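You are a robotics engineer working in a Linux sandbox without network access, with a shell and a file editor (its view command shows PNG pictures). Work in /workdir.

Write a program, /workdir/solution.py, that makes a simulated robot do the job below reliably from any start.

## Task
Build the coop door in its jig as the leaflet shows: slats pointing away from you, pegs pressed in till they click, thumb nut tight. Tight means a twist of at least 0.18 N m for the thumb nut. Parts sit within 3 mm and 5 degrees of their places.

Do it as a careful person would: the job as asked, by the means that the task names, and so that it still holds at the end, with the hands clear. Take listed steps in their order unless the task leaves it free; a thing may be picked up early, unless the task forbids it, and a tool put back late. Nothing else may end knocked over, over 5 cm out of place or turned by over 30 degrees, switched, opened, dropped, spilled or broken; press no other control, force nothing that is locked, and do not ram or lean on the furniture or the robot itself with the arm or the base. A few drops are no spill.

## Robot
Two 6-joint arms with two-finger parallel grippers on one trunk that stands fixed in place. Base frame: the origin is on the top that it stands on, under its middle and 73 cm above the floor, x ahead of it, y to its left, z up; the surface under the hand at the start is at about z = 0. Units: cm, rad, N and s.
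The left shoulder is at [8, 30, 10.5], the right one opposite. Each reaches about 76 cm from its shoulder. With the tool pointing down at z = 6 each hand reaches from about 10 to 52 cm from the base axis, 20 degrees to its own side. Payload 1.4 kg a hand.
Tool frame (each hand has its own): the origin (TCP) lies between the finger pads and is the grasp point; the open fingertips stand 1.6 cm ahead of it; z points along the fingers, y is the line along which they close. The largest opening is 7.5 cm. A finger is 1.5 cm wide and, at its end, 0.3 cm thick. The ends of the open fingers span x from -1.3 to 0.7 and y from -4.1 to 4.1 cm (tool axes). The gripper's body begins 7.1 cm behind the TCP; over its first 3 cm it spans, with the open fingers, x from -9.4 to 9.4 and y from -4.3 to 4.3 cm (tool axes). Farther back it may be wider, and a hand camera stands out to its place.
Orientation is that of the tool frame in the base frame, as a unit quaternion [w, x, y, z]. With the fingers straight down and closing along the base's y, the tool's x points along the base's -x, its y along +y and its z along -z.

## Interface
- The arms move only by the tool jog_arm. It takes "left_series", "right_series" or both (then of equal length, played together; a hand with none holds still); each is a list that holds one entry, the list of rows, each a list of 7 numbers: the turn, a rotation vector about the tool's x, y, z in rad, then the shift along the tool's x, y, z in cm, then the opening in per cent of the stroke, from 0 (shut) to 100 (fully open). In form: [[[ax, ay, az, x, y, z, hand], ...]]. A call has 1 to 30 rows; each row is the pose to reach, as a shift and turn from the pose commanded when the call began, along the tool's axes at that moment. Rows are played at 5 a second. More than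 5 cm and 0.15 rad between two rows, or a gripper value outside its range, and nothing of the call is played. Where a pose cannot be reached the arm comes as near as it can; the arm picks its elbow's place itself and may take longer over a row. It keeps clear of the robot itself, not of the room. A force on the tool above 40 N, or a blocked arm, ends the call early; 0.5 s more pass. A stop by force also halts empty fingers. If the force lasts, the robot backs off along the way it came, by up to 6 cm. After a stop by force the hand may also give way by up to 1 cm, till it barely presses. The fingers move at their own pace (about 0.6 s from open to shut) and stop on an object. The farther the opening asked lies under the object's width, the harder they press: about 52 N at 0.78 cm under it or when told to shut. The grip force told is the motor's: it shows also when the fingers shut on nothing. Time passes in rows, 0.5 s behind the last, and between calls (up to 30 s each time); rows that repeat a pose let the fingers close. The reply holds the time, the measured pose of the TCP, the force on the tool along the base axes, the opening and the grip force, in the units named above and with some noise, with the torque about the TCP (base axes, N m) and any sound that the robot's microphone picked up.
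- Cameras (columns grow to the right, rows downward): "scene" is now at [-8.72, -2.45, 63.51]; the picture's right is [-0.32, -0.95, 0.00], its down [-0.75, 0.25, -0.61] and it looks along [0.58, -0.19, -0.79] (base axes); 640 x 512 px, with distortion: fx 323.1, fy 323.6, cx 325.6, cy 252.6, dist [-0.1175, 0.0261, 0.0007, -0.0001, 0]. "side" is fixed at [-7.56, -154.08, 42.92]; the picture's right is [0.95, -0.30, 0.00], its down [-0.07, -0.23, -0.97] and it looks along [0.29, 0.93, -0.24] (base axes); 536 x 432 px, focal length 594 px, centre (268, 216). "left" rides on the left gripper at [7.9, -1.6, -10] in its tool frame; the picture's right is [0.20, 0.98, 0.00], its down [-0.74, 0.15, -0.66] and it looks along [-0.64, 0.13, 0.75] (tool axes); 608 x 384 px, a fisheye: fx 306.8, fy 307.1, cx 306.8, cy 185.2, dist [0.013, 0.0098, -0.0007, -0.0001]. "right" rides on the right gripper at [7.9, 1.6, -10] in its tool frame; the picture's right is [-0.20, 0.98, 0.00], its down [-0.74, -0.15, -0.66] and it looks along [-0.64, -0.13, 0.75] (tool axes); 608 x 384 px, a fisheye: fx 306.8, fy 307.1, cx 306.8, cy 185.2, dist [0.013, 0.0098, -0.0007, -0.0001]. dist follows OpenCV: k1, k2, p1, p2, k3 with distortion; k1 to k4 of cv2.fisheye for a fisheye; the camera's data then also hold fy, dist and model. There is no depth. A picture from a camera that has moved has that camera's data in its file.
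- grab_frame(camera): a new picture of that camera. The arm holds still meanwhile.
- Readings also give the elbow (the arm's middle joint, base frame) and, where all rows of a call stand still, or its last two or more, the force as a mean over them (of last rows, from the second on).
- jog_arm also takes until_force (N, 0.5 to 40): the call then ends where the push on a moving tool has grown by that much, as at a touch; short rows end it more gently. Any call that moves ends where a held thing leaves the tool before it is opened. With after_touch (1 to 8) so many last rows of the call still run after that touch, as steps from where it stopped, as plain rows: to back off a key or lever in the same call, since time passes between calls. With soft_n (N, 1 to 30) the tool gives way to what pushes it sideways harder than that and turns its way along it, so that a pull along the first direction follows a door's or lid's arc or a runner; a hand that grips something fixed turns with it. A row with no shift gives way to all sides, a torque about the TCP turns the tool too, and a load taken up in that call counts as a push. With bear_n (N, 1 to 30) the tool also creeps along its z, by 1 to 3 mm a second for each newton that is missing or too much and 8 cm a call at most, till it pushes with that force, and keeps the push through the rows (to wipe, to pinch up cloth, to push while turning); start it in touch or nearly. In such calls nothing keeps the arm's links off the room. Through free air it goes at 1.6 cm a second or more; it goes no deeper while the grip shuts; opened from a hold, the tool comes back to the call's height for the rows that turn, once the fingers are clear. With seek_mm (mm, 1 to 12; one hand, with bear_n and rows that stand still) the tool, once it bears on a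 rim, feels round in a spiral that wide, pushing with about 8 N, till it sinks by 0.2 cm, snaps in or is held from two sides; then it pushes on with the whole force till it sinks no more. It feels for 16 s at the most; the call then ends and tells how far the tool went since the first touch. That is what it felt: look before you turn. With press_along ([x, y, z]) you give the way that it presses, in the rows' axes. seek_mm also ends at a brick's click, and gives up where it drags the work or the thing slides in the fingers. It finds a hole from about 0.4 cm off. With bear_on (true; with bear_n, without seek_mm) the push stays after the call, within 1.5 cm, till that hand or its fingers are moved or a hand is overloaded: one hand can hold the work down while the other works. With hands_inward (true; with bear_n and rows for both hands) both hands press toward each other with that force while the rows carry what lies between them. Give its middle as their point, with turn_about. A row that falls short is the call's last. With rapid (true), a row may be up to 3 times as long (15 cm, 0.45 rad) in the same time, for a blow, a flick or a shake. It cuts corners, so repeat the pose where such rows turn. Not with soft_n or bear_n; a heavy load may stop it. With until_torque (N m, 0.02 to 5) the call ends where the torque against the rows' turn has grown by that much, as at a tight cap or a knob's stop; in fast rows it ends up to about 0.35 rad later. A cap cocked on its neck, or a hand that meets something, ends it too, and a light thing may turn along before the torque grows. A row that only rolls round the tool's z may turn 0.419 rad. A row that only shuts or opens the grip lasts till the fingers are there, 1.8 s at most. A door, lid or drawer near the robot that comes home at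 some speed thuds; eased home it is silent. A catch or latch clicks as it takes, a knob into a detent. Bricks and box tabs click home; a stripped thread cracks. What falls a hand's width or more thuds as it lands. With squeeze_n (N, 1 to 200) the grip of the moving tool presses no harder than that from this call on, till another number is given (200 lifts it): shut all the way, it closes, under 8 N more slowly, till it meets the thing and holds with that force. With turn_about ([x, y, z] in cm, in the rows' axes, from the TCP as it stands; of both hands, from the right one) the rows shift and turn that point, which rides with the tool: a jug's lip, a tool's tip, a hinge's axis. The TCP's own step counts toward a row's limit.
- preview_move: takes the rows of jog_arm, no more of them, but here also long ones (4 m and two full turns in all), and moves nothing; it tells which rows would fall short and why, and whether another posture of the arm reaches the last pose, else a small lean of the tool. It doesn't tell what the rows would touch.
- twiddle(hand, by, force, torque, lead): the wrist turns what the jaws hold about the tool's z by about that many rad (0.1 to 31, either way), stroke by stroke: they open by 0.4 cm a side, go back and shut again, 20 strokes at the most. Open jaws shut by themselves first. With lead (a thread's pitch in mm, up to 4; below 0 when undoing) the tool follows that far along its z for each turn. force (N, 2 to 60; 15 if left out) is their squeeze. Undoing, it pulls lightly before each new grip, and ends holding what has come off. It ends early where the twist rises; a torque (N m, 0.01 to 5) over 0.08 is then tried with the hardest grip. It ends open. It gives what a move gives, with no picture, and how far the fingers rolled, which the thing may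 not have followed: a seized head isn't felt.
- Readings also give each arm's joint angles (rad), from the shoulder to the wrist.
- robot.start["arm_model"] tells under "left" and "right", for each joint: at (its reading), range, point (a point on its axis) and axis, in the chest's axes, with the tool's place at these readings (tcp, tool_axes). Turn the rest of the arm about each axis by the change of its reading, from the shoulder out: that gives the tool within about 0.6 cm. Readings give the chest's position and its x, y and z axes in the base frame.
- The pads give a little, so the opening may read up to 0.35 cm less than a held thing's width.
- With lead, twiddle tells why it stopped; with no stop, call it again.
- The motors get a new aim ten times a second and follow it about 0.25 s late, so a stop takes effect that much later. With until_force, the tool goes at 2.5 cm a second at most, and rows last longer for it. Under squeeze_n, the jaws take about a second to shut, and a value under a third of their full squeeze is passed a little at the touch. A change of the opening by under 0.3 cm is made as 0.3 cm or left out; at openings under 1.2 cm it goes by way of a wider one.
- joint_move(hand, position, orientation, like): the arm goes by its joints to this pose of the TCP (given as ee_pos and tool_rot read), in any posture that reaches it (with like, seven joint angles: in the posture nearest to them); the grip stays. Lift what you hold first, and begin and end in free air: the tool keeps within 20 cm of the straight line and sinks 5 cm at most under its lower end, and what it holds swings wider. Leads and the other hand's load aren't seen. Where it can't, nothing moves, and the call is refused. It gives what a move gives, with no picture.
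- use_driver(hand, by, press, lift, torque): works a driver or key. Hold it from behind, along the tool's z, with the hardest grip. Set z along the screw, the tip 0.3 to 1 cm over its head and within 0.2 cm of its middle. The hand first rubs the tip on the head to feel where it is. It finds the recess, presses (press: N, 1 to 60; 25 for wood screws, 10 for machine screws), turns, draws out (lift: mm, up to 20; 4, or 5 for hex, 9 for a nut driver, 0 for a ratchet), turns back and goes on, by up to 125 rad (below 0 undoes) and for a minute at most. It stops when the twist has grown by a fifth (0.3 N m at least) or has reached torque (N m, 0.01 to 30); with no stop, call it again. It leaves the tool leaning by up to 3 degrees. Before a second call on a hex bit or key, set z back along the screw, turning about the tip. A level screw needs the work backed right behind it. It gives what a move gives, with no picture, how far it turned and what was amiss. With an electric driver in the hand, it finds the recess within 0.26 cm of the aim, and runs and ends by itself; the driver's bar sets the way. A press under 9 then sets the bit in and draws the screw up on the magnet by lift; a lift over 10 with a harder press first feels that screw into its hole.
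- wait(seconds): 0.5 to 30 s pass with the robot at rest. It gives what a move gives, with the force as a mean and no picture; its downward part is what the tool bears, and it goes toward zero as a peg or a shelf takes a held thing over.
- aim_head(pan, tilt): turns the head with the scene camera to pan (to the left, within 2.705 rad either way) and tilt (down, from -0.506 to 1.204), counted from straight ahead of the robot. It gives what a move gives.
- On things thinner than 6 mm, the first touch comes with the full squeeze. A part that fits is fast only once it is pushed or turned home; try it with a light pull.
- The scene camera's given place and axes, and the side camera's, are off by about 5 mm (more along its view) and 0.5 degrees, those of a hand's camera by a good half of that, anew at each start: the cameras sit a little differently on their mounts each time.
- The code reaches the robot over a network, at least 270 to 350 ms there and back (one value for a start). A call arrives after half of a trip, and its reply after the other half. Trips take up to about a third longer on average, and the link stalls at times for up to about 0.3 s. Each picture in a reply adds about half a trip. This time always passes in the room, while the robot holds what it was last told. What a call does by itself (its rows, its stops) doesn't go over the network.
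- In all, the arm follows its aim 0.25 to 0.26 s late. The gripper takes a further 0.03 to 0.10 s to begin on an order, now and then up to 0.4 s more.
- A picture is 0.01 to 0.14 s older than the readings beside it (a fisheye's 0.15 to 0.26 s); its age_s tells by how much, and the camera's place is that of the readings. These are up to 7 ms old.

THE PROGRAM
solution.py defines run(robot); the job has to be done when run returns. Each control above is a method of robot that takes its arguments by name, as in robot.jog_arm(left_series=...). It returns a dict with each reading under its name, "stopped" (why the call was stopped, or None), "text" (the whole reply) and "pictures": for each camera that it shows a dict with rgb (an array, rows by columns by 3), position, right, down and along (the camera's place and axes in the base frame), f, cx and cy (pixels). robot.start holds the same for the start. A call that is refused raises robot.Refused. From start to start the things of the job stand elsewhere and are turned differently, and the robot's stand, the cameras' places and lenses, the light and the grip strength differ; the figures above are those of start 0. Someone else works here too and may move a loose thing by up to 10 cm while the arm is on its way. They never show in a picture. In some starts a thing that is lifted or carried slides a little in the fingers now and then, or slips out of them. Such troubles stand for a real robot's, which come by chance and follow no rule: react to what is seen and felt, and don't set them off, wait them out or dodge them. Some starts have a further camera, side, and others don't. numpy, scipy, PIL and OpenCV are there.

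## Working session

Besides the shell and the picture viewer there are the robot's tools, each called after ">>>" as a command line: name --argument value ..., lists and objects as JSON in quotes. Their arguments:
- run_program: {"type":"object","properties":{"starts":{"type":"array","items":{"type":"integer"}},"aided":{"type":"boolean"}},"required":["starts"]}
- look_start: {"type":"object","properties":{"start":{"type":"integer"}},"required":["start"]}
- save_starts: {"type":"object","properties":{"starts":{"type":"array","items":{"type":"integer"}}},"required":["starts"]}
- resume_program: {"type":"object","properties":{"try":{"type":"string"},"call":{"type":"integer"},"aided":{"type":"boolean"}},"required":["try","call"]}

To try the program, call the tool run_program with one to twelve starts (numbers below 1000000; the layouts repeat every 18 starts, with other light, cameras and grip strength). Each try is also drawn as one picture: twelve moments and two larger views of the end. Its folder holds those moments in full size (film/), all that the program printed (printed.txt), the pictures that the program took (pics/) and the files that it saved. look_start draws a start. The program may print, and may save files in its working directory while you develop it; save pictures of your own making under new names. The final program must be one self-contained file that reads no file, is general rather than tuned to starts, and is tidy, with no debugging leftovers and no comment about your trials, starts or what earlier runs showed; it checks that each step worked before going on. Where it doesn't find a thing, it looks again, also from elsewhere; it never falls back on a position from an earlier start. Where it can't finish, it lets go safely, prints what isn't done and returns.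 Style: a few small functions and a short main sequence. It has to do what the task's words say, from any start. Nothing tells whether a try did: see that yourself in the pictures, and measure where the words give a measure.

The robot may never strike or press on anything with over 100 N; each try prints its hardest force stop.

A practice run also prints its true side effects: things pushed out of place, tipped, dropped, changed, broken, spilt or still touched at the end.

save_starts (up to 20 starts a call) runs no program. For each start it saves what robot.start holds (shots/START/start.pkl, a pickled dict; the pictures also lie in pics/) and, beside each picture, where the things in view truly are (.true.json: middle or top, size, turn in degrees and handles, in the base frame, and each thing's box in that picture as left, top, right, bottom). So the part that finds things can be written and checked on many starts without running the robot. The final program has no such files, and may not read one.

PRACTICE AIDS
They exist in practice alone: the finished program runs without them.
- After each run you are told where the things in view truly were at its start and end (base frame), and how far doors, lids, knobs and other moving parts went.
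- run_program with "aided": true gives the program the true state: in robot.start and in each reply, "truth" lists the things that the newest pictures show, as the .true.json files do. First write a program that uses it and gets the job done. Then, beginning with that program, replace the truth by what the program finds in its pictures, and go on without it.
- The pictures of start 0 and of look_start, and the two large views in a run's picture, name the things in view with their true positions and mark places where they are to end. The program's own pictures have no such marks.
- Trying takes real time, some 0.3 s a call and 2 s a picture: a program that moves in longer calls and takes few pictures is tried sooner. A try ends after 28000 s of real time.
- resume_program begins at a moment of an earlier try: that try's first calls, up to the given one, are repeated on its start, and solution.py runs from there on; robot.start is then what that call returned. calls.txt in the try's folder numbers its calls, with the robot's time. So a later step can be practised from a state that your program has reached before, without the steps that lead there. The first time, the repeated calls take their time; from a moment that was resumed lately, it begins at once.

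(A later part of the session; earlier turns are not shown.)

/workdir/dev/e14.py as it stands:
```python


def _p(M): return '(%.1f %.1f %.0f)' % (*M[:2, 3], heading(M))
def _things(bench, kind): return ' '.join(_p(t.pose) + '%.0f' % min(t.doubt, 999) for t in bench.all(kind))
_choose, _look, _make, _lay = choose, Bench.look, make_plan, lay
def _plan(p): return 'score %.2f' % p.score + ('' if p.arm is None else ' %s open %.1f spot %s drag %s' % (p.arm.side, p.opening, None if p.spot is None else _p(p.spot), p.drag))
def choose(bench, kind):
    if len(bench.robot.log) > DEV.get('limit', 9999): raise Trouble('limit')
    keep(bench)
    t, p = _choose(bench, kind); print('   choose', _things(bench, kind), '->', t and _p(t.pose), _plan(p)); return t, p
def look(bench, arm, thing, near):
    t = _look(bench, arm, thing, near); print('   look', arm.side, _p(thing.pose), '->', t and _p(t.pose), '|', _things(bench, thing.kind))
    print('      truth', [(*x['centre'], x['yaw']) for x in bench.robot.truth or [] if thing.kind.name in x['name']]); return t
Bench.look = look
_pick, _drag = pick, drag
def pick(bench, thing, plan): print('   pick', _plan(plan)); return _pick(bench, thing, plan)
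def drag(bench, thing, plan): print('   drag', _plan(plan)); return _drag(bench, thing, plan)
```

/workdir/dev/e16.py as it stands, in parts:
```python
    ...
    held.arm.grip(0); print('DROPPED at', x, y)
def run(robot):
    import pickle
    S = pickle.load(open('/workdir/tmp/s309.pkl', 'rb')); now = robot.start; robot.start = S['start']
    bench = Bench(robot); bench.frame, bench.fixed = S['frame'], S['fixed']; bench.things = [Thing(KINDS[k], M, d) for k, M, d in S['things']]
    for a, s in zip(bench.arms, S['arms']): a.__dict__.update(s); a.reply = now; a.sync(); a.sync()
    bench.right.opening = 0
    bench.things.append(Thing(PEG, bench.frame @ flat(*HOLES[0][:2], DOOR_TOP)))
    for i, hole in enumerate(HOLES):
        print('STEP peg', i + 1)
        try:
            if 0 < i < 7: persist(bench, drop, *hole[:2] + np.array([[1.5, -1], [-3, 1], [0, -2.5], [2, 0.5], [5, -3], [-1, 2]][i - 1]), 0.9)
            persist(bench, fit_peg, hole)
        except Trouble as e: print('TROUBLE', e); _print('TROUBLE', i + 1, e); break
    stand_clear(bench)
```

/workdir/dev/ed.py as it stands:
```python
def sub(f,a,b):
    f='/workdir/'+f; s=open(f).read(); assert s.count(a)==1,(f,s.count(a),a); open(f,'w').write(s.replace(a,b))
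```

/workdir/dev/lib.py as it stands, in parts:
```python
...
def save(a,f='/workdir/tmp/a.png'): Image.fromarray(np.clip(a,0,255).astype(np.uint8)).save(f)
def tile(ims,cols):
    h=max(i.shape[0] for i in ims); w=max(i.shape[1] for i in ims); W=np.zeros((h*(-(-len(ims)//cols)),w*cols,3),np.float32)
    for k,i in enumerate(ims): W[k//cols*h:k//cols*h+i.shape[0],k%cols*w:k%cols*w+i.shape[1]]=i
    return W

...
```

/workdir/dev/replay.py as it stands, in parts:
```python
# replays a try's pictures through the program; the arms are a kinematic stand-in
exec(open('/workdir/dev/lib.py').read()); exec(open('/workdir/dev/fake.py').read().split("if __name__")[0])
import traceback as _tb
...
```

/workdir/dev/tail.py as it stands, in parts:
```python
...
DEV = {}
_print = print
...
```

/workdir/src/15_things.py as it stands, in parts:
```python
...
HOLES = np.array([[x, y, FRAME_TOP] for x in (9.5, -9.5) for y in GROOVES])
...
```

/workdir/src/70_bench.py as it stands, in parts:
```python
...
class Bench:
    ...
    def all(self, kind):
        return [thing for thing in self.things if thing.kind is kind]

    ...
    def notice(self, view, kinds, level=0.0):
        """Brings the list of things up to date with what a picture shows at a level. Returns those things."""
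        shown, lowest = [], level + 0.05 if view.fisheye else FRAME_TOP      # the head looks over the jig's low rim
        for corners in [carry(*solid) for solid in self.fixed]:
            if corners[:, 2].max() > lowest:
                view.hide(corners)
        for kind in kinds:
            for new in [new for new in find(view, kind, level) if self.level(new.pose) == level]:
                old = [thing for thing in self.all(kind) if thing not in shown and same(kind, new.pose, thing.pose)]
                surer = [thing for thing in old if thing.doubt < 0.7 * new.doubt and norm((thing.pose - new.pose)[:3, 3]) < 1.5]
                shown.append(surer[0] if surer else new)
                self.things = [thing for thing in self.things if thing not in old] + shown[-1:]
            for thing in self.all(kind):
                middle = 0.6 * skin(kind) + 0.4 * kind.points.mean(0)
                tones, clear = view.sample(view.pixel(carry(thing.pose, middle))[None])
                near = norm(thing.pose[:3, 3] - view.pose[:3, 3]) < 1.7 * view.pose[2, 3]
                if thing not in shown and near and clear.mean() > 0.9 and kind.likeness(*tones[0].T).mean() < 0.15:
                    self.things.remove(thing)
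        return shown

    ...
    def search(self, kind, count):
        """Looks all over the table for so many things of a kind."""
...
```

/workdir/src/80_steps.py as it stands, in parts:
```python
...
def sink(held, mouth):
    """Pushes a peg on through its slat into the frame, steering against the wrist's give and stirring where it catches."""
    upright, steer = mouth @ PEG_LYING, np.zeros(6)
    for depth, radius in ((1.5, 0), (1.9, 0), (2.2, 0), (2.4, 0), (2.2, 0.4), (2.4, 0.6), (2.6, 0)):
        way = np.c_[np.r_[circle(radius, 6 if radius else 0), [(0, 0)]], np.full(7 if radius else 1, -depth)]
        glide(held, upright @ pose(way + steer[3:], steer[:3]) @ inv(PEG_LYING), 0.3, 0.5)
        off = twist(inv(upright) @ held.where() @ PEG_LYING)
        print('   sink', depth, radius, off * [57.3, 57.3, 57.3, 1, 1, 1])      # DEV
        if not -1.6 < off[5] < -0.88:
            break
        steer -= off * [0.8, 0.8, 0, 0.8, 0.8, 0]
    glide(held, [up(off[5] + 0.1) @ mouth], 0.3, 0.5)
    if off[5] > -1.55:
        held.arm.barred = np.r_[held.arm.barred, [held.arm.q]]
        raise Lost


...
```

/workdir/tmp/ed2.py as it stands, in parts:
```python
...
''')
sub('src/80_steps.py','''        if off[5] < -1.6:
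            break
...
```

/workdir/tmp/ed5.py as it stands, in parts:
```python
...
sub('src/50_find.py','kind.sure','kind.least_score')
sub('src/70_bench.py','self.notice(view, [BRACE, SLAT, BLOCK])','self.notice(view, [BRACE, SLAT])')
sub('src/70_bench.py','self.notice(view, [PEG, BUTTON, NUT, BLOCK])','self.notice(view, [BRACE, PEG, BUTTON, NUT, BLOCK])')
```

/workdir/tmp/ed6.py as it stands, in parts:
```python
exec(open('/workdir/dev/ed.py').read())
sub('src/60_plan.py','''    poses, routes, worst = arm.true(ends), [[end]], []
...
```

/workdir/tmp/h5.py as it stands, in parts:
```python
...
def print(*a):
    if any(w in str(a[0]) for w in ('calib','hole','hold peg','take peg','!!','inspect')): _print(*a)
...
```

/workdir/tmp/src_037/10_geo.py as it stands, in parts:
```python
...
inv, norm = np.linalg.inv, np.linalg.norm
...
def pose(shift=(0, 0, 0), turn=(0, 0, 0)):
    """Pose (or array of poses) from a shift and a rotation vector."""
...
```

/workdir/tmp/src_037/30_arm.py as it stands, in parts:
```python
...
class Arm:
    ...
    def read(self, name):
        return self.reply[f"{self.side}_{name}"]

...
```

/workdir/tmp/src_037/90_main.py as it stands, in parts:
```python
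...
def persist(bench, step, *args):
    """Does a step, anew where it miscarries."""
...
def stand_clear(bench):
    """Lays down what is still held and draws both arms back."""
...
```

```bash
cd /workdir && cp tmp/solution_037.py solution.py && grep -v -E 'glide|press|hold peg|hole \[' runs/041_start309/out.txt | sed -E 's/choose .* -> /choose -> /' | grep -v 'sink' | cut -c1-190 | head -120
```

```text
[0] STEP peg 1
[0]    choose -> (47.6 -28.4 0) score 0.87 right open 3.9 spot (43.6 -43.7 10) drag False
[3]    look right (47.6 -28.4 0) 4.6 -> (48.4 -27.7 -135) | ['(48.4 -27.7 -135)']
[3]       truth [(47.2, -27.7, 5.3, -39.0, 79)] frame [ 1.12 -0.12]
[3]    pick score 0.84 right open 3.9 spot (46.4 -44.7 70) drag False
[8]    take peg [ 48.4  -27.72   4.6 ] -135 off [ 0.2  -0.04  0.16] width 1.43
[13]    choose -> (46.4 -44.7 70) score 0.81 right open 3.9 spot None drag False
[16]    look right (46.4 -44.7 70) 0.0 -> (46.5 -44.4 68) | []
[16]       truth [] frame [ 1.12 -0.12]
[16]    pick score 0.88 right open 3.9 spot None drag False
[20]    take peg [ 46.46 -44.39   0.  ] 68 off [-0.01 -0.03 -0.02] width 1.43
[43] STEP peg 2
[43]    choose -> (9.4 -45.1 -120) score 0.91 right open 3.9 spot (15.3 -49.9 -5) drag False
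[46]    look right (9.4 -45.1 -120) 0.0 -> (9.3 -45.0 -120) | []
[46]       truth [] frame [ 1.12 -0.12]
[46]    pick score 0.91 right open 3.9 spot (15.3 -49.9 -5) drag False
[50]    take peg [  9.3  -45.05   0.  ] -120 off [0.06 0.01 0.09] width 1.47
[55]    choose -> (15.3 -49.9 -5) score 0.95 right open 3.9 spot None drag False
[57]    look right (15.3 -49.9 -5) 0.0 -> (15.4 -50.4 3) | []
[57]       truth [] frame [ 1.12 -0.12]
[57]    pick score 0.95 right open 3.9 spot None drag False
[61]    take peg [ 15.43 -50.39   0.  ] 3 off [-0.21  0.01  0.03] width 1.42
[65] DROPPED at 11.0 -4.1
[65]    choose -> (48.9 -22.4 -98) score 0.83 right open 3.9 spot (43.6 -43.7 70) drag False
[72]    look right (48.9 -22.4 -98) 4.6 -> None | []
[72]       truth [] frame [ 1.12 -0.12]
[72]    choose -> (42.1 -63.7 147) score 0.84 right open 3.9 spot (43.6 -43.7 70) drag False
[75]    look right (42.1 -63.7 147) 0.0 -> (42.0 -63.8 147) | []
[75]       truth [] frame [ 1.12 -0.12]
[75]    pick score 0.84 right open 3.9 spot (43.6 -43.7 70) drag False
[79]    take peg [ 42.04 -63.85   0.  ] 147 off [ 0.06 -0.02  0.1 ] width 1.46
[84]    choose -> (43.6 -43.7 70) score 0.87 right open 3.9 spot None drag False
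[87]    look right (43.6 -43.7 70) 0.0 -> (43.7 -43.5 74) | []
[87]       truth [] frame [ 1.12 -0.12]
[87]    pick score 0.77 right open 3.9 spot None drag False
[91]    take peg [ 43.7  -43.51   0.  ] 74 off [-0.08 -0.14 -0.03] width 1.44
[112] STEP peg 3
[112]    choose -> (10.7 -55.2 95) score 0.94 right open 3.9 spot (10.4 -54.6 -20) drag False
[115]    look right (10.7 -55.2 95) 0.0 -> (10.6 -55.2 94) | []
[115]       truth [] frame [ 1.12 -0.12]
[115]    pick score 0.94 right open 3.9 spot (10.4 -54.6 -20) drag False
[119]    take peg [ 10.6 -55.2   0. ] 94 off [ 0.05 -0.03 -0.1 ] width 1.46
[124]    choose -> (10.4 -54.6 -20) score 0.95 right open 3.9 spot None drag False
[127]    look right (10.4 -54.6 -20) 0.0 -> (10.3 -54.5 -18) | []
[127]       truth [] frame [ 1.12 -0.12]
[127]    pick score 0.95 right open 3.9 spot None drag False
[131]    take peg [ 10.34 -54.5    0.  ] -18 off [0.05 0.02 0.02] width 1.46
[136] DROPPED at 6.5 4.1
[141]    choose -> (30.7 5.2 -5) score 0.95 right open 3.9 spot None drag False
[143]    look right (30.7 5.2 -5) 0.0 -> (31.8 6.0 -23) | []
[143]       truth [] frame [ 1.12 -0.12]
[143]    pick score 0.95 right open 3.9 spot None drag False
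[147]    take peg [31.83  6.02  0.  ] -23 off [-0.04  0.04  0.07] width 1.42
[171] STEP peg 4
[171]    choose -> (49.0 -64.4 -129) score 0.47 right open 4.2 spot (13.0 -69.4 -170) drag False
[174]    look right (49.0 -64.4 -129) 0.0 -> (49.2 -64.3 -128) | []
[174]       truth [] frame [ 1.12 -0.12]
[174]    pick score 0.47 right open 4.2 spot (13.0 -69.4 -170) drag False
[178]    take peg [ 49.17 -64.3    0.  ] -128 off [ 0.16 -0.18  0.23] width 1.43
[183]    choose -> (13.0 -69.4 -170) score 0.93 right open 3.9 spot None drag False
[186]    look right (13.0 -69.4 -170) 0.0 -> (13.2 -68.9 172) | []
[186]       truth [] frame [ 1.12 -0.12]
[186]    pick score 0.94 right open 3.9 spot (13.0 -69.4 -80) drag False
[190]    take peg [ 13.25 -68.91   0.  ] 172 off [-0.01 -0.09  0.05] width 1.44
[195]    choose -> (13.0 -69.4 -80) score 0.95 right open 3.9 spot None drag False
[197]    look right (13.0 -69.4 -80) 0.0 -> (13.0 -69.3 -79) | []
[197]       truth [] frame [ 1.12 -0.12]
[197]    pick score 0.95 right open 3.9 spot None drag False
[201]    take peg [ 12.97 -69.32   0.  ] -79 off [-0.02 -0.12  0.06] width 1.43
[206] DROPPED at 9.5 6.800000000000001
[206]    choose -> (47.9 -13.0 129) score 0.58 right open 3.1 spot (26.0 4.6 -30) drag False
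[209]    look right (47.9 -13.0 129) 4.6 -> None | []
[209]       truth [] frame [ 1.12 -0.12]
[209]    choose -> (27.5 -71.6 161) score 0.87 right open 3.9 spot (13.0 -69.4 -170) drag False
[212]    look right (27.5 -71.6 161) 0.0 -> (27.5 -71.7 161) | []
[212]       truth [] frame [ 1.12 -0.12]
[212]    pick score 0.87 right open 3.9 spot (13.0 -69.4 -170) drag False
[216]    take peg [ 27.45 -71.71   0.  ] 161 off [ 0.09 -0.23  0.32] width 1.43
[221]    choose -> (13.0 -69.4 -170) score 0.93 right open 3.9 spot None drag False
[224]    look right (13.0 -69.4 -170) 0.0 -> (12.9 -69.7 -171) | []
[224]       truth [] frame [ 1.12 -0.12]
[224]    pick score 0.90 right open 3.9 spot None drag False
[228]    take peg [ 12.88 -69.74   0.  ] -171 off [ 0.12 -0.07  0.01] width 1.43
[252] STEP peg 5
[252]    choose -> (19.8 -35.1 -116) score -0.01 right open 1.4 spot (24.0 -42.6 25) drag False
[255]    look right (19.8 -35.1 -116) 0.0 -> (19.7 -35.3 -116) | []
[255]       truth [] frame [ 1.12 -0.12]
[255]    pick score 0.10 right open 1.4 spot (24.0 -42.6 25) drag False
[259]    take peg [ 19.69 -35.3    0.  ] -116 off [ 0.01 -0.03  0.06] width 0.68
[265]    choose -> (24.0 -42.6 25) score 0.95 right open 3.9 spot None drag False
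[267]    look right (24.0 -42.6 25) 0.0 -> (24.0 -42.7 25) | []
[267]       truth [] frame [ 1.12 -0.12]
[267]    pick score 0.95 right open 3.9 spot None drag False
[271]    take peg [ 23.98 -42.67   0.  ] 25 off [-0.01 -0.03 -0.01] width 1.43
[275] DROPPED at -7.5 -8.8
[280]    choose -> (27.7 -42.5 30) score 0.95 right open 3.9 spot None drag False
[282]    look right (27.7 -42.5 30) 0.0 -> (28.4 -41.9 30) | []
[282]       truth [] frame [ 1.12 -0.12]
[282]    pick score 0.95 right open 3.9 spot None drag False
[286]    take peg [ 28.36 -41.9    0.  ] 30 off [ 0.02 -0.06 -0.11] width 1.42
[306] STEP peg 6
[306]    choose -> (20.6 -29.5 84) score -1.69 right open 0.9 spot (17.6 -29.5 84) drag True
[309]    look right (20.6 -29.5 84) 0.0 -> (20.6 -29.4 84) | []
[309]       truth [] frame [ 1.12 -0.12]
[309]    drag score -1.68 right open 0.9 spot (17.6 -29.4 84) drag True
[312]    drag 0.4 [-0.17 -0.09 -0.22] [-0.3, 1.1, 1.9]
[313]    drag 0.55 [-0.05 -0.14 -0.28] [-0.5, 1.5, 4.5]
[314]    dragged [ 0.41  0.01 -0.46] [2.5, -0.9, 1.0]
[315]    dragged [ 0.4   0.01 -0.46] [2.2, -1.5, 1.2]
[317]    choose -> (19.1 -29.4 84) score 0.21 right open 2.2 spot (27.7 -42.5 30) drag False
[318]   [318] jog_arm stopped: stopped in row 4 (right hand): the arm was blocked (arm near the robot's body); the commanded pose is now the measured one
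[322]    look right (19.1 -29.4 84) 0.0 -> (19.9 -29.4 86) | []
[322]       truth [] frame [ 1.12 -0.12]
[322]    choose -> (19.9 -29.4 86) score -0.46 right open 1.4 spot (18.5 -51.7 -150) drag False
[324]    look right (19.9 -29.4 86) 0.0 -> (19.9 -29.5 85) | []
[324]       truth [] frame [ 1.12 -0.12]
[324]    pick score -0.58 right open 1.4 spot (18.5 -51.7 -150) drag False
[328]    take peg [ 19.93 -29.47   0.  ] 85 off [0.04 0.01 0.09] width 0.68
[334]    choose -> (18.5 -51.7 -150) score 0.70 right open 3.9 spot None drag False
[337]    look right (18.5 -51.7 -150) 0.0 -> (18.8 -52.2 -160) | []
```

```bash
cd /workdir && grep -v -E 'glide|press|hold peg|hole \[' runs/041_start309/out.txt | sed -E 's/choose .* -> /choose -> /' | grep -v 'sink' | cut -c1-170 | tail -n +121 | head -50; grep sink runs/041_start309/out.txt | awk '{print $1,$3,$NF}' | tr '\n' ' '; ls runs/041_start309/pics | grep png | sort -n | tr '\n' ' ' | cut -c1-1500
```

```text
[337]       truth [] frame [ 1.12 -0.12]
[337]    pick score 0.93 right open 3.9 spot (16.6 -52.7 -5) drag False
[341]    take peg [ 18.82 -52.17   0.  ] -160 off [ 0.05  0.03 -0.01] width 1.46
[346]    choose -> (16.6 -52.7 -5) score 0.95 right open 3.9 spot None drag False
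[348]    look right (16.6 -52.7 -5) 0.0 -> (16.6 -52.8 -2) | []
[348]       truth [] frame [ 1.12 -0.12]
[348]    pick score 0.95 right open 3.9 spot None drag False
[352]    take peg [ 16.55 -52.78   0.  ] -2 off [-0.08  0.03 -0.04] width 1.46
[356] DROPPED at -4.5 -6.1
[356]    choose -> (33.7 -25.7 124) score 0.88 right open 3.9 spot (27.7 -42.5 30) drag False
[363]    look right (33.7 -25.7 124) 4.6 -> None | []
[363]       truth [(32.3, -25.4, 4.1, -160.0, 27)] frame [ 1.12 -0.12]
[363]    choose -> None score -9.00
[427]    choose -> (34.0 -25.5 -4) score 0.88 right open 3.9 spot (34.1 -43.1 35) drag False
[434]    look right (34.0 -25.5 -4) 4.6 -> None | []
[434]       truth [(32.3, -25.4, 4.1, -160.0, 27)] frame [ 1.12 -0.12]
[434]    choose -> None score -9.00
[498]    choose -> (34.0 -25.5 -4) score 0.88 right open 3.9 spot (34.1 -43.1 35) drag False
[505]    look right (34.0 -25.5 -4) 4.6 -> None | []
[505]       truth [(32.3, -25.4, 4.1, -160.0, 27)] frame [ 1.12 -0.12]
[505]    choose -> None score -9.00
[590]    choose -> None score -9.00
[590] TROUBLE no peg is to be found within reach
[27] 1.5 -1.18] [28] 1.9 -1.32] [29] 2.2 -1.76] [98] 1.5 -1.26] [99] 1.9 -1.65] [154] 1.5 -1.46] [155] 1.9 -1.54] [156] 2.2 -1.67] [236] 1.5 ] [237] 1.9 -1.66] [293] 1.5 -1.35] [294] 1.9 -1.61] 356_right.png 370_right.png 379_right.png 402_right.png 413_right.png 425_right.png 427_right.png 429_right.png 432_right.png 445_right.png 453_right.png 474_right.png 487_right.png 503_right.png 512_right.png 535_right.png 548_right.png 559_right.png 572_right.png 575_right.png 587_right.png 597_right.png 619_right.png 632_right.png 647_right.png 655_right.png 675_right.png 688_right.png 690_right.png 704_right.png 715_right.png 726_right.png 729_right.png 731_right.png 734_scene.png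 737_right.png 739_right.png 741_right.png 744_right.png 747_right.png 750_right.png 753_right.png 755_right.png 757_right.png 759_right.png 762_right.png 764_right.png 766_right.png 769_right.png 771_right.png 773_right.png 775_right.png 777_right.png 780_right.png 782_right.png 784_right.png 787_right.png 790_right.png 793_right.png 796_right.png 799_right.png 801_right.png 803_right.png 807_scene.png 810_right.png 812_right.png 814_right.png 817_right.png 820_right.png 823_right.png 826_right.png 828_right.png 830_right.png 832_right.png 835_right.png 837_right.png 839_right.png 841_right.png 844_right.png 846_right.png 848_right.png 850_right.png 853_right.png 855_right.png 857_right.png 860_right.png 863_right.png 866_right.png 869_right.png 872_right.png 874_right.png 876_right.png 879_scene.png 882_right.png 884_right.png 886_right.png 889_right.png 892_right.png 895_right.png 898_right.png 900_right.png 902_right.png 904_right.png 907_right.png 909_right.png 911_right.png 913_right.png 91
```

```bash
cd /workdir && python3 - <<'E'
exec(open('dev/lib.py').read())
ims=[]
for n in ['427_right','429_right','726_right','729_right','731_right','737_right']:
    im=np.array(Image.open(f'runs/041_start309/pics/{n}.png').convert('RGB')); cv2.putText(im,n,(5,20),0,0.7,(255,0,0),2); ims.append(im)
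save(tile(ims,3))
E
```

```text
(no output)
```

View /workdir/tmp/a.png

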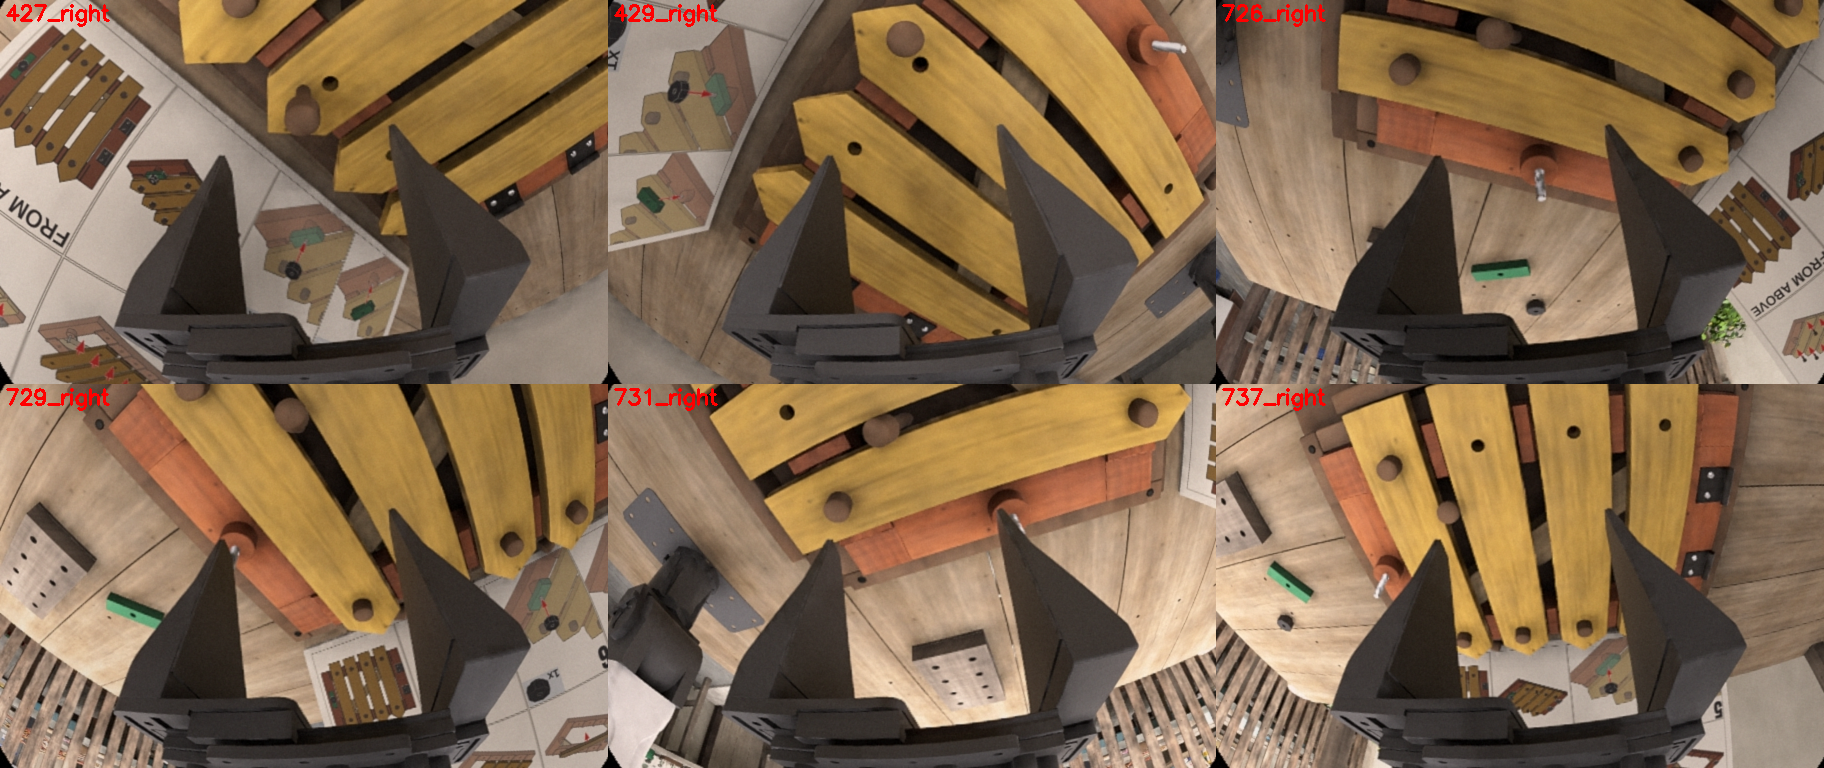

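```bash
cd /workdir && python3 - <<'E'
import glob,re,numpy as np,collections
by=collections.defaultdict(list)
for f in sorted(glob.glob('runs/0[23]*/out.txt')):
    L=open(f).read().split('\n'); cur=[]
    for i,l in enumerate(L):
        m=re.search(r'sink (\S+) (\S+) \[(.*)\]',l)
        if m: cur.append(float(m[3].split()[5]))
        elif cur and ('press' in l or 'LOST' in l):
            P=[]
            for k in L[i:]:
                if 'press' not in k: break
                P.append(k)
            z=[float(re.search(r'press \S+ \[(.*?)\]',p)[1].split()[2]) for p in P]
            by[f.split('/')[1]].append('%d:%.2f/%s%s'%(len(cur),-cur[-1],'%.1f'%z[0] if z else '-','' if 'snap' in ''.join(P) else 'X')); cur=[]
for k,v in by.items(): print(k,' '.join(v))
E
python3 - <<'E'
import glob,re,collections
# final-build tries: number of sink calls per insertion, from the 30-row calls that only stirring makes
for f in sorted(glob.glob('/workdir/runs/03[457]*/calls.txt')):
    t=[float(l.split()[1]) for l in open(f) if l.split()[0].isdigit()]; d=[b-a for a,b in zip(t,t[1:])]
    hits=[i for i in range(4,len(d)-5) if 6.6<d[i]<7.3 and d[i+1]<3 and 6.6<d[i+2]<7.3 and d[i+3]<3.2 and all(4.4<x<5.6 for x in d[i-4:i])]
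    print(f.split('/')[3][9:],[(i+2,'7' if 4.4<d[i+5]<6.2 else '6') for i in hits],end='; ')
E
```

```text
027_start21 2:1.64/0.9 3:1.63/1.0 2:1.69/1.0 7:1.75/1.1 6:2.15/1.0X 3:1.64/0.9 2:1.68/0.9 3:1.69/1.0
027_start26 3:1.68/0.8 3:1.62/1.0 3:1.60/1.2 2:1.62/0.9 2:1.65/1.0 3:1.62/0.9 3:1.67/1.0 2:1.67/1.0
027_start29 6:1.69/0.9 3:1.75/0.9 3:1.81/1.0 3:1.62/0.9 6:1.75/0.9 2:1.73/1.0 3:1.79/0.9 3:1.87/1.0
027_start32 2:1.65/0.9 3:1.76/0.9 3:1.76/1.0 3:1.88/0.9 2:1.75/0.9 3:1.69/1.0 3:1.73/1.0
027_start34 4:1.62/1.0 3:1.72/0.9 3:1.73/1.1 3:1.83/1.0 2:1.68/1.0 3:1.82/1.0 3:1.71/1.0 6:1.87/1.0
027_start35 3:1.79/1.0 2:1.61/1.0 2:1.62/1.0 3:1.68/1.0 2:1.75/0.9 2:1.74/0.9 3:1.69/1.0 3:1.78/0.9
028_start21 3:1.72/0.9
029_start32 3:1.74/0.9
030_start36 3:1.75/1.1 3:1.82/1.0 2:1.69/1.0 3:1.71/0.9 3:1.74/1.0 2:1.69/1.0 3:1.75/1.0 2:1.65/1.1
030_start37 3:1.76/0.9 3:1.62/1.2X 7:1.63/0.8 3:1.80/0.8 3:1.66/0.9 2:1.64/1.0 2:1.65/1.0 3:1.70/1.1 3:1.68/1.0
030_start40 3:1.77/1.0 2:1.62/1.1 2:1.68/0.9 3:1.87/0.8 3:1.73/1.0 4:1.62/1.0 5:1.69/1.0 3:1.72/1.0
030_start41 6:1.61/1.0 2:1.67/1.0 4:1.75/1.0 4:1.78/1.0 3:1.75/1.0 2:1.69/1.0 2:1.65/1.0 2:1.65/1.0
030_start42 4:1.73/1.0 4:1.63/1.0 3:1.79/1.0 3:1.73/0.9 3:1.67/1.1 2:1.75/0.9 2:1.62/0.9 3:1.74/1.1
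030_start45 3:1.67/0.9 3:1.69/0.9 3:1.71/1.0 3:1.68/0.9 3:1.65/1.0 2:1.62/1.0 3:1.77/1.0 3:1.76/1.0
030_start48 2:1.61/0.9 3:1.73/1.0 2:1.64/0.9 2:1.65/0.9 2:1.66/0.9 2:1.78/0.9 6:1.80/1.0 3:1.76/0.9
030_start49 2:1.62/1.0 3:1.75/0.9 4:1.71/1.0 3:1.60/0.9 2:1.73/0.9 2:1.64/1.0 3:1.72/1.0 3:1.70/0.9
030_start51 3:1.70/0.9 3:1.74/0.9 3:1.63/1.0 3:1.62/1.1 4:1.73/1.0 2:1.66/0.9 2:1.66/1.0 6:1.89/1.0
200 []; 201 []; 202 []; 203 []; 204 []; 205 []; 206 []; 207 []; 208 [(512, '6')]; 209 []; 210 [(529, '6')]; 211 []; 104 [(251, '6')]; 114 []; 129 [(350, '6'), (422, '6')]; 136 []; 138 []; 139 [(580, '6')]; 141 [(248, '6')]; 142 []; 143 []; 144 [(534, '6')]; 145 []; 46 []; 306 []; 307 []; 308 []; 309 [(264, '7'), (431, '7'), (493, '7')]; 310 []; 311 []; 312 []; 313 []; 314 []; 315 []; 316 []; 317 []; 
```

```bash
cd /workdir && export OMP_NUM_THREADS=1 && python3 - <<'E'
exec(open('dev/ed.py').read())
sub('src/80_steps.py','''    if off[5] > -1.55:
        held.arm.barred = np.r_[held.arm.barred, [held.arm.q]]
        raise Lost
''','''    if off[5] > -1.45:      # not in the frame's hole: let go, it could topple
        raise Lost
''')
sub('src/70_bench.py','''                near = norm(thing.pose[:3, 3] - view.pose[:3, 3]) < 1.7 * view.pose[2, 3]
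''','''                near = norm(thing.pose[:3, 3] - view.pose[:3, 3]) < 1.7 * view.pose[2, 3] and abs(thing.pose[2, 3] - level) < 1
''')
s=open('dev/e16.py').read()
head,tail=s.split("    for i, hole in enumerate(HOLES):")
open('dev/e17.py','w').write(head.replace("def run(robot):","""_sink = sink
def sink(held, mouth):
    _sink(held, mouth); DEV['n'] = DEV.get('n', 0) + 1
    if DEV['n'] % 2: print('WITHDRAW'); raise Lost
def run(robot):""")+"""    for i, hole in enumerate(HOLES[:5]):
        print('STEP peg', i + 1)
        try: persist(bench, fit_peg, hole)
        except Trouble as e: print('TROUBLE', e); _print('TROUBLE', i + 1, e); break
    stand_clear(bench)
""")
E
dev/build.sh dev/rs.py dev/e14.py dev/e17.py
```

```text
1678 solution.py
```

>>> resume_program --try "037_start309" --call 300 --aided true

```text
start 309: the program ran to its end; ended at 2402 s after 379 calls; force stops 0; side effects: none; picture: runs/042_start309/film.png
truly, at the start (base frame, cm): pointed brace middle [29.2, -42.4, 0.8], turned 4.0 degrees; pointed slat middle [34.1, 5.3, 0.6], turned -90.0 degrees; pointed slat middle [37.7, 14.2, 0.6], turned -88.0 degrees; pointed slat middle [24.3, 22.2, 0.6], turned -88.0 degrees; pointed slat middle [45.1, 33.8, 0.6], turned -77.0 degrees; turn button middle [39.3, -51.5, 0.6], turned 121.0 degrees; wooden peg middle [41.0, -63.7, 0.7], turned 147.0 degrees; wooden peg middle [8.2, -44.9, 0.7], turned -120.0 degrees; wooden peg middle [9.5, -55.1, 0.7], turned 94.0 degrees; wooden peg middle [56.1, -47.1, 0.7], turned -162.0 degrees; wooden peg middle [19.5, -29.4, 0.7], turned 83.0 degrees; wooden peg middle [18.6, -35.1, 0.7], turned -116.0 degrees; wooden peg middle [48.0, -64.2, 0.7], turned -129.0 degrees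; wooden peg middle [26.3, -71.6, 0.7], turned 161.0 degrees; thumb nut middle [46.5, -58.8, 0.8], turned 107.0 degrees; peg block middle [28.0, -57.5, 1.1], turned -90.0 degrees
truly, at the end (base frame, cm): pointed brace middle [37.0, -18.9, 2.5], turned -58.0 degrees; pointed slat middle [37.2, -28.3, 4.0], turned -90.0 degrees; pointed slat middle [37.1, -22.1, 4.0], turned -90.0 degrees; pointed slat middle [37.1, -15.8, 4.0], turned -90.0 degrees; pointed slat middle [37.1, -9.7, 4.0], turned -90.0 degrees; turn button middle [39.3, -51.5, 0.6], turned 121.0 degrees; wooden peg middle [46.5, -15.9, 4.0], turned -135.0 degrees; wooden peg middle [46.5, -22.1, 4.0], turned 65.0 degrees; wooden peg middle [46.5, -9.7, 4.0], turned 115.0 degrees; wooden peg middle [46.5, -28.3, 4.0], turned -55.0 degrees; wooden peg middle [19.5, -29.4, 0.7], turned 83.0 degrees; wooden peg middle [18.6, -35.1, 0.7], turned -116.0 degrees; wooden peg middle [27.5, -28.3, 4.0], turned -164.0 degrees; wooden peg middle [26.3, -71.6, 0.7], turned 161.0 degrees; thumb nut middle [46.5, -58.8, 0.8], turned 107.0 degrees; peg block middle [28.0, -57.5, 1.1], turned -90.0 degrees
calls 379 cpu 59
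```

```bash
cd /workdir && cp tmp/solution_037.py solution.py; f=$(ls -d runs/04*_start309 | tail -1); echo $f; grep -E 'STEP|WITHDRAW|LOST|TROUBLE|stopped|take|snap' $f/out.txt | cut -c1-120 | awk '{ if ($2=="take") printf "take "; else if ($2=="press") printf "snap "; else if ($2=="LOST") printf "LOST "; else printf "\n%s ", $0 }'
```

```text
runs/042_start309

[0] STEP peg 1 take take take 
[48] WITHDRAW LOST take snap snap 
[84] STEP peg 2 take take 
[113] WITHDRAW LOST take snap snap 
[149] STEP peg 3 take take take 
[191] WITHDRAW LOST take snap snap 
[229] STEP peg 4 take take 
[261] WITHDRAW LOST take snap snap 
[305] STEP peg 5 take take take 
[347] WITHDRAW LOST take snap snap 
```

```bash
cd /workdir && ls && ls src dev && cat dev/final.sh && wc -l src/*.py && diff -r src tmp/src_037
```

```text
__pycache__
dev
pics
runs
shots
solution.py
src
start0
tmp
dev:
a1.py
a10.py
a2.py
a3.py
a4.py
a5.py
a6.py
a7.py
a8.py
a9.py
b1.py
b2.py
bot0.py
build.sh
cam0.py
e1.py
e10.py
e11.py
e12.py
e13.py
e14.py
e15.py
e16.py
e17.py
e2.py
e3.py
e4.py
e5.py
e6.py
e7.py
e8.py
e9.py
ed.py
fake.py
fake2.py
final.sh
gen4.py
holes0.py
kin0.py
lib.py
mont.py
replay.py
rs.py
tail.py
x1.py
x2.py
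x3.py
x4.py
x5.py
x_common.py

src:
10_geo.py
15_things.py
20_view.py
25_hand.py
30_arm.py
40_calib.py
50_find.py
60_plan.py
70_bench.py
75_carry.py
80_steps.py
90_main.py
#!/bin/bash
cd /workdir; cat src/[0-9]*.py | grep -v '# DEV' | python3 -c "
import sys,re
s=sys.stdin.read(); s=re.sub(r'\n{3,}(?=# ----)', '\n\n\n', s); sys.stdout.write(s.rstrip()+'\n')" > solution.py; python3 -m py_compile solution.py && wc -l solution.py
   79 src/10_geo.py
   73 src/15_things.py
   79 src/20_view.py
   29 src/25_hand.py
  181 src/30_arm.py
  128 src/40_calib.py
  177 src/50_find.py
  182 src/60_plan.py
  188 src/70_bench.py
  185 src/75_carry.py
  237 src/80_steps.py
   40 src/90_main.py
 1578 total
diff -r src/15_things.py tmp/src_037/15_things.py
70,71c70
< SMALL = [PEG, BUTTON, NUT]
< KINDS = [BRACE, SLAT, *SMALL, BLOCK]
---
> KINDS = [BRACE, SLAT, PEG, BUTTON, NUT, BLOCK]
diff -r src/70_bench.py tmp/src_037/70_bench.py
28,31d27
<     def level(self, M):
<         """The height at which a thing lies at this place: on the door's slats or on the table."""
<         return DOOR_TOP * (np.abs((inv(self.frame) @ M)[:2, 3]) < [14, 12]).all()
< 
33,36c29
<         """What the arms keep clear of, but for one thing. What bears that one counts as lower, to let the fingers down to it."""
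<         level = but.pose[2, 3] if but else 0
<         return ([(up(-0.9 * (carry(M, corners)[:, 2].max() < level + 0.05)) @ M, corners) for M, corners in self.fixed]
<                 + [(flat(*arm.base[:2]), OVER_PLATE) for arm in self.arms]
---
>         return (self.fixed + [(flat(*arm.base[:2]), OVER_PLATE) for arm in self.arms]
68,70c61,63
<     def notice(self, view, kinds, level=0.0):
<         """Brings the list of things up to date with what a picture shows at a level. Returns those things."""
<         shown, lowest = [], level + 0.05 if view.fisheye else FRAME_TOP      # the head looks over the jig's low rim
---
>     def notice(self, view, kinds):
>         """Brings the list of things up to date with a picture. Returns those it shows."""
>         shown = []
72c65
<             if corners[:, 2].max() > lowest:
---
>             if view.fisheye or corners[:, 2].max() > FRAME_TOP:      # the head looks over the jig's low rim
75c68
<             for new in [new for new in find(view, kind, level) if self.level(new.pose) == level]:
---
>             for new in find(view, kind):
83c76
<                 near = norm(thing.pose[:3, 3] - view.pose[:3, 3]) < 1.7 * view.pose[2, 3] and abs(thing.pose[2, 3] - level) < 1
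---
>                 near = norm(thing.pose[:3, 3] - view.pose[:3, 3]) < 1.7 * view.pose[2, 3]
150d142
<                 self.notice(view, [kind] if kind in SMALL else [], DOOR_TOP)
173,174d164
<         level = self.level(thing.pose) if thing.kind in SMALL else 0
<         kinds = KINDS if arm is self.right and not level else [thing.kind]
179c169
<                 shown = [new for new in self.notice(self.snap(arm), kinds, level) if new.kind is thing.kind]
---
>                 shown = [new for new in self.notice(self.snap(arm), KINDS if arm is self.right else [SLAT]) if new.kind is thing.kind]
diff -r src/75_carry.py tmp/src_037/75_carry.py
126,127c126
<         level = bench.level(held.where()) if held.kind in SMALL else 0
<         bench.things.append(Thing(held.kind, flat(*held.where()[:2, 3], level, heading(held.where()))))
---
>         bench.things.append(Thing(held.kind, flat(*held.where()[:2, 3], 0, heading(held.where()))))
132,133c131,132
<     solids, on_table = bench.solids(thing), thing.pose[2, 3] < 1
<     plan = plan_grip(bench.right, thing.kind, thing.pose, solids) if bench.right in arms and on_table else Plan(-9)
---
>     solids = bench.solids(thing)
>     plan = plan_grip(bench.right, thing.kind, thing.pose, solids) if bench.right in arms else Plan(-9)
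144c143
<     """The thing of a kind to take next, and how: one fallen on the door, one that can be built in as it lies, or the easiest to move."""
---
>     """The thing of a kind to take next, and how: one that can be built in as it lies, else the easiest to move."""
146,147c145
<     fallen = [thing for thing in things if thing.pose[2, 3] > 1]
<     direct = [thing for thing in things if plan_grip(bench.right, kind, thing.pose, bench.solids(thing)).score > 0.25]
---
>     direct = [plan_grip(bench.right, kind, thing.pose, bench.solids(thing)).score > 0.25 for thing in things]
149c147
<     for thing in fallen + (direct or things):
---
>     for thing in [thing for thing, fit in zip(things, direct) if fit] or things:
151,152c149,150
<         if plans[-1][1].score > (-3 if thing in fallen else 0.25):
<             return plans[-1]
---
>         if plans[-1][1].score > 0.25:
>             break
diff -r src/80_steps.py tmp/src_037/80_steps.py
108c108
<     if off[5] > -1.45:      # not in the frame's hole: let go, it could topple
---
>     if off[5] > -0.88:
158a159,160
>     if "snap" in arm.sounds or height < -0.7:
>         bench.standing = None
160,162d161
<         if height < -0.7:
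<             bench.standing = None
<             bench.things.append(Thing(PEG, flat(*mouth)))
164d162
<     bench.standing = None
```

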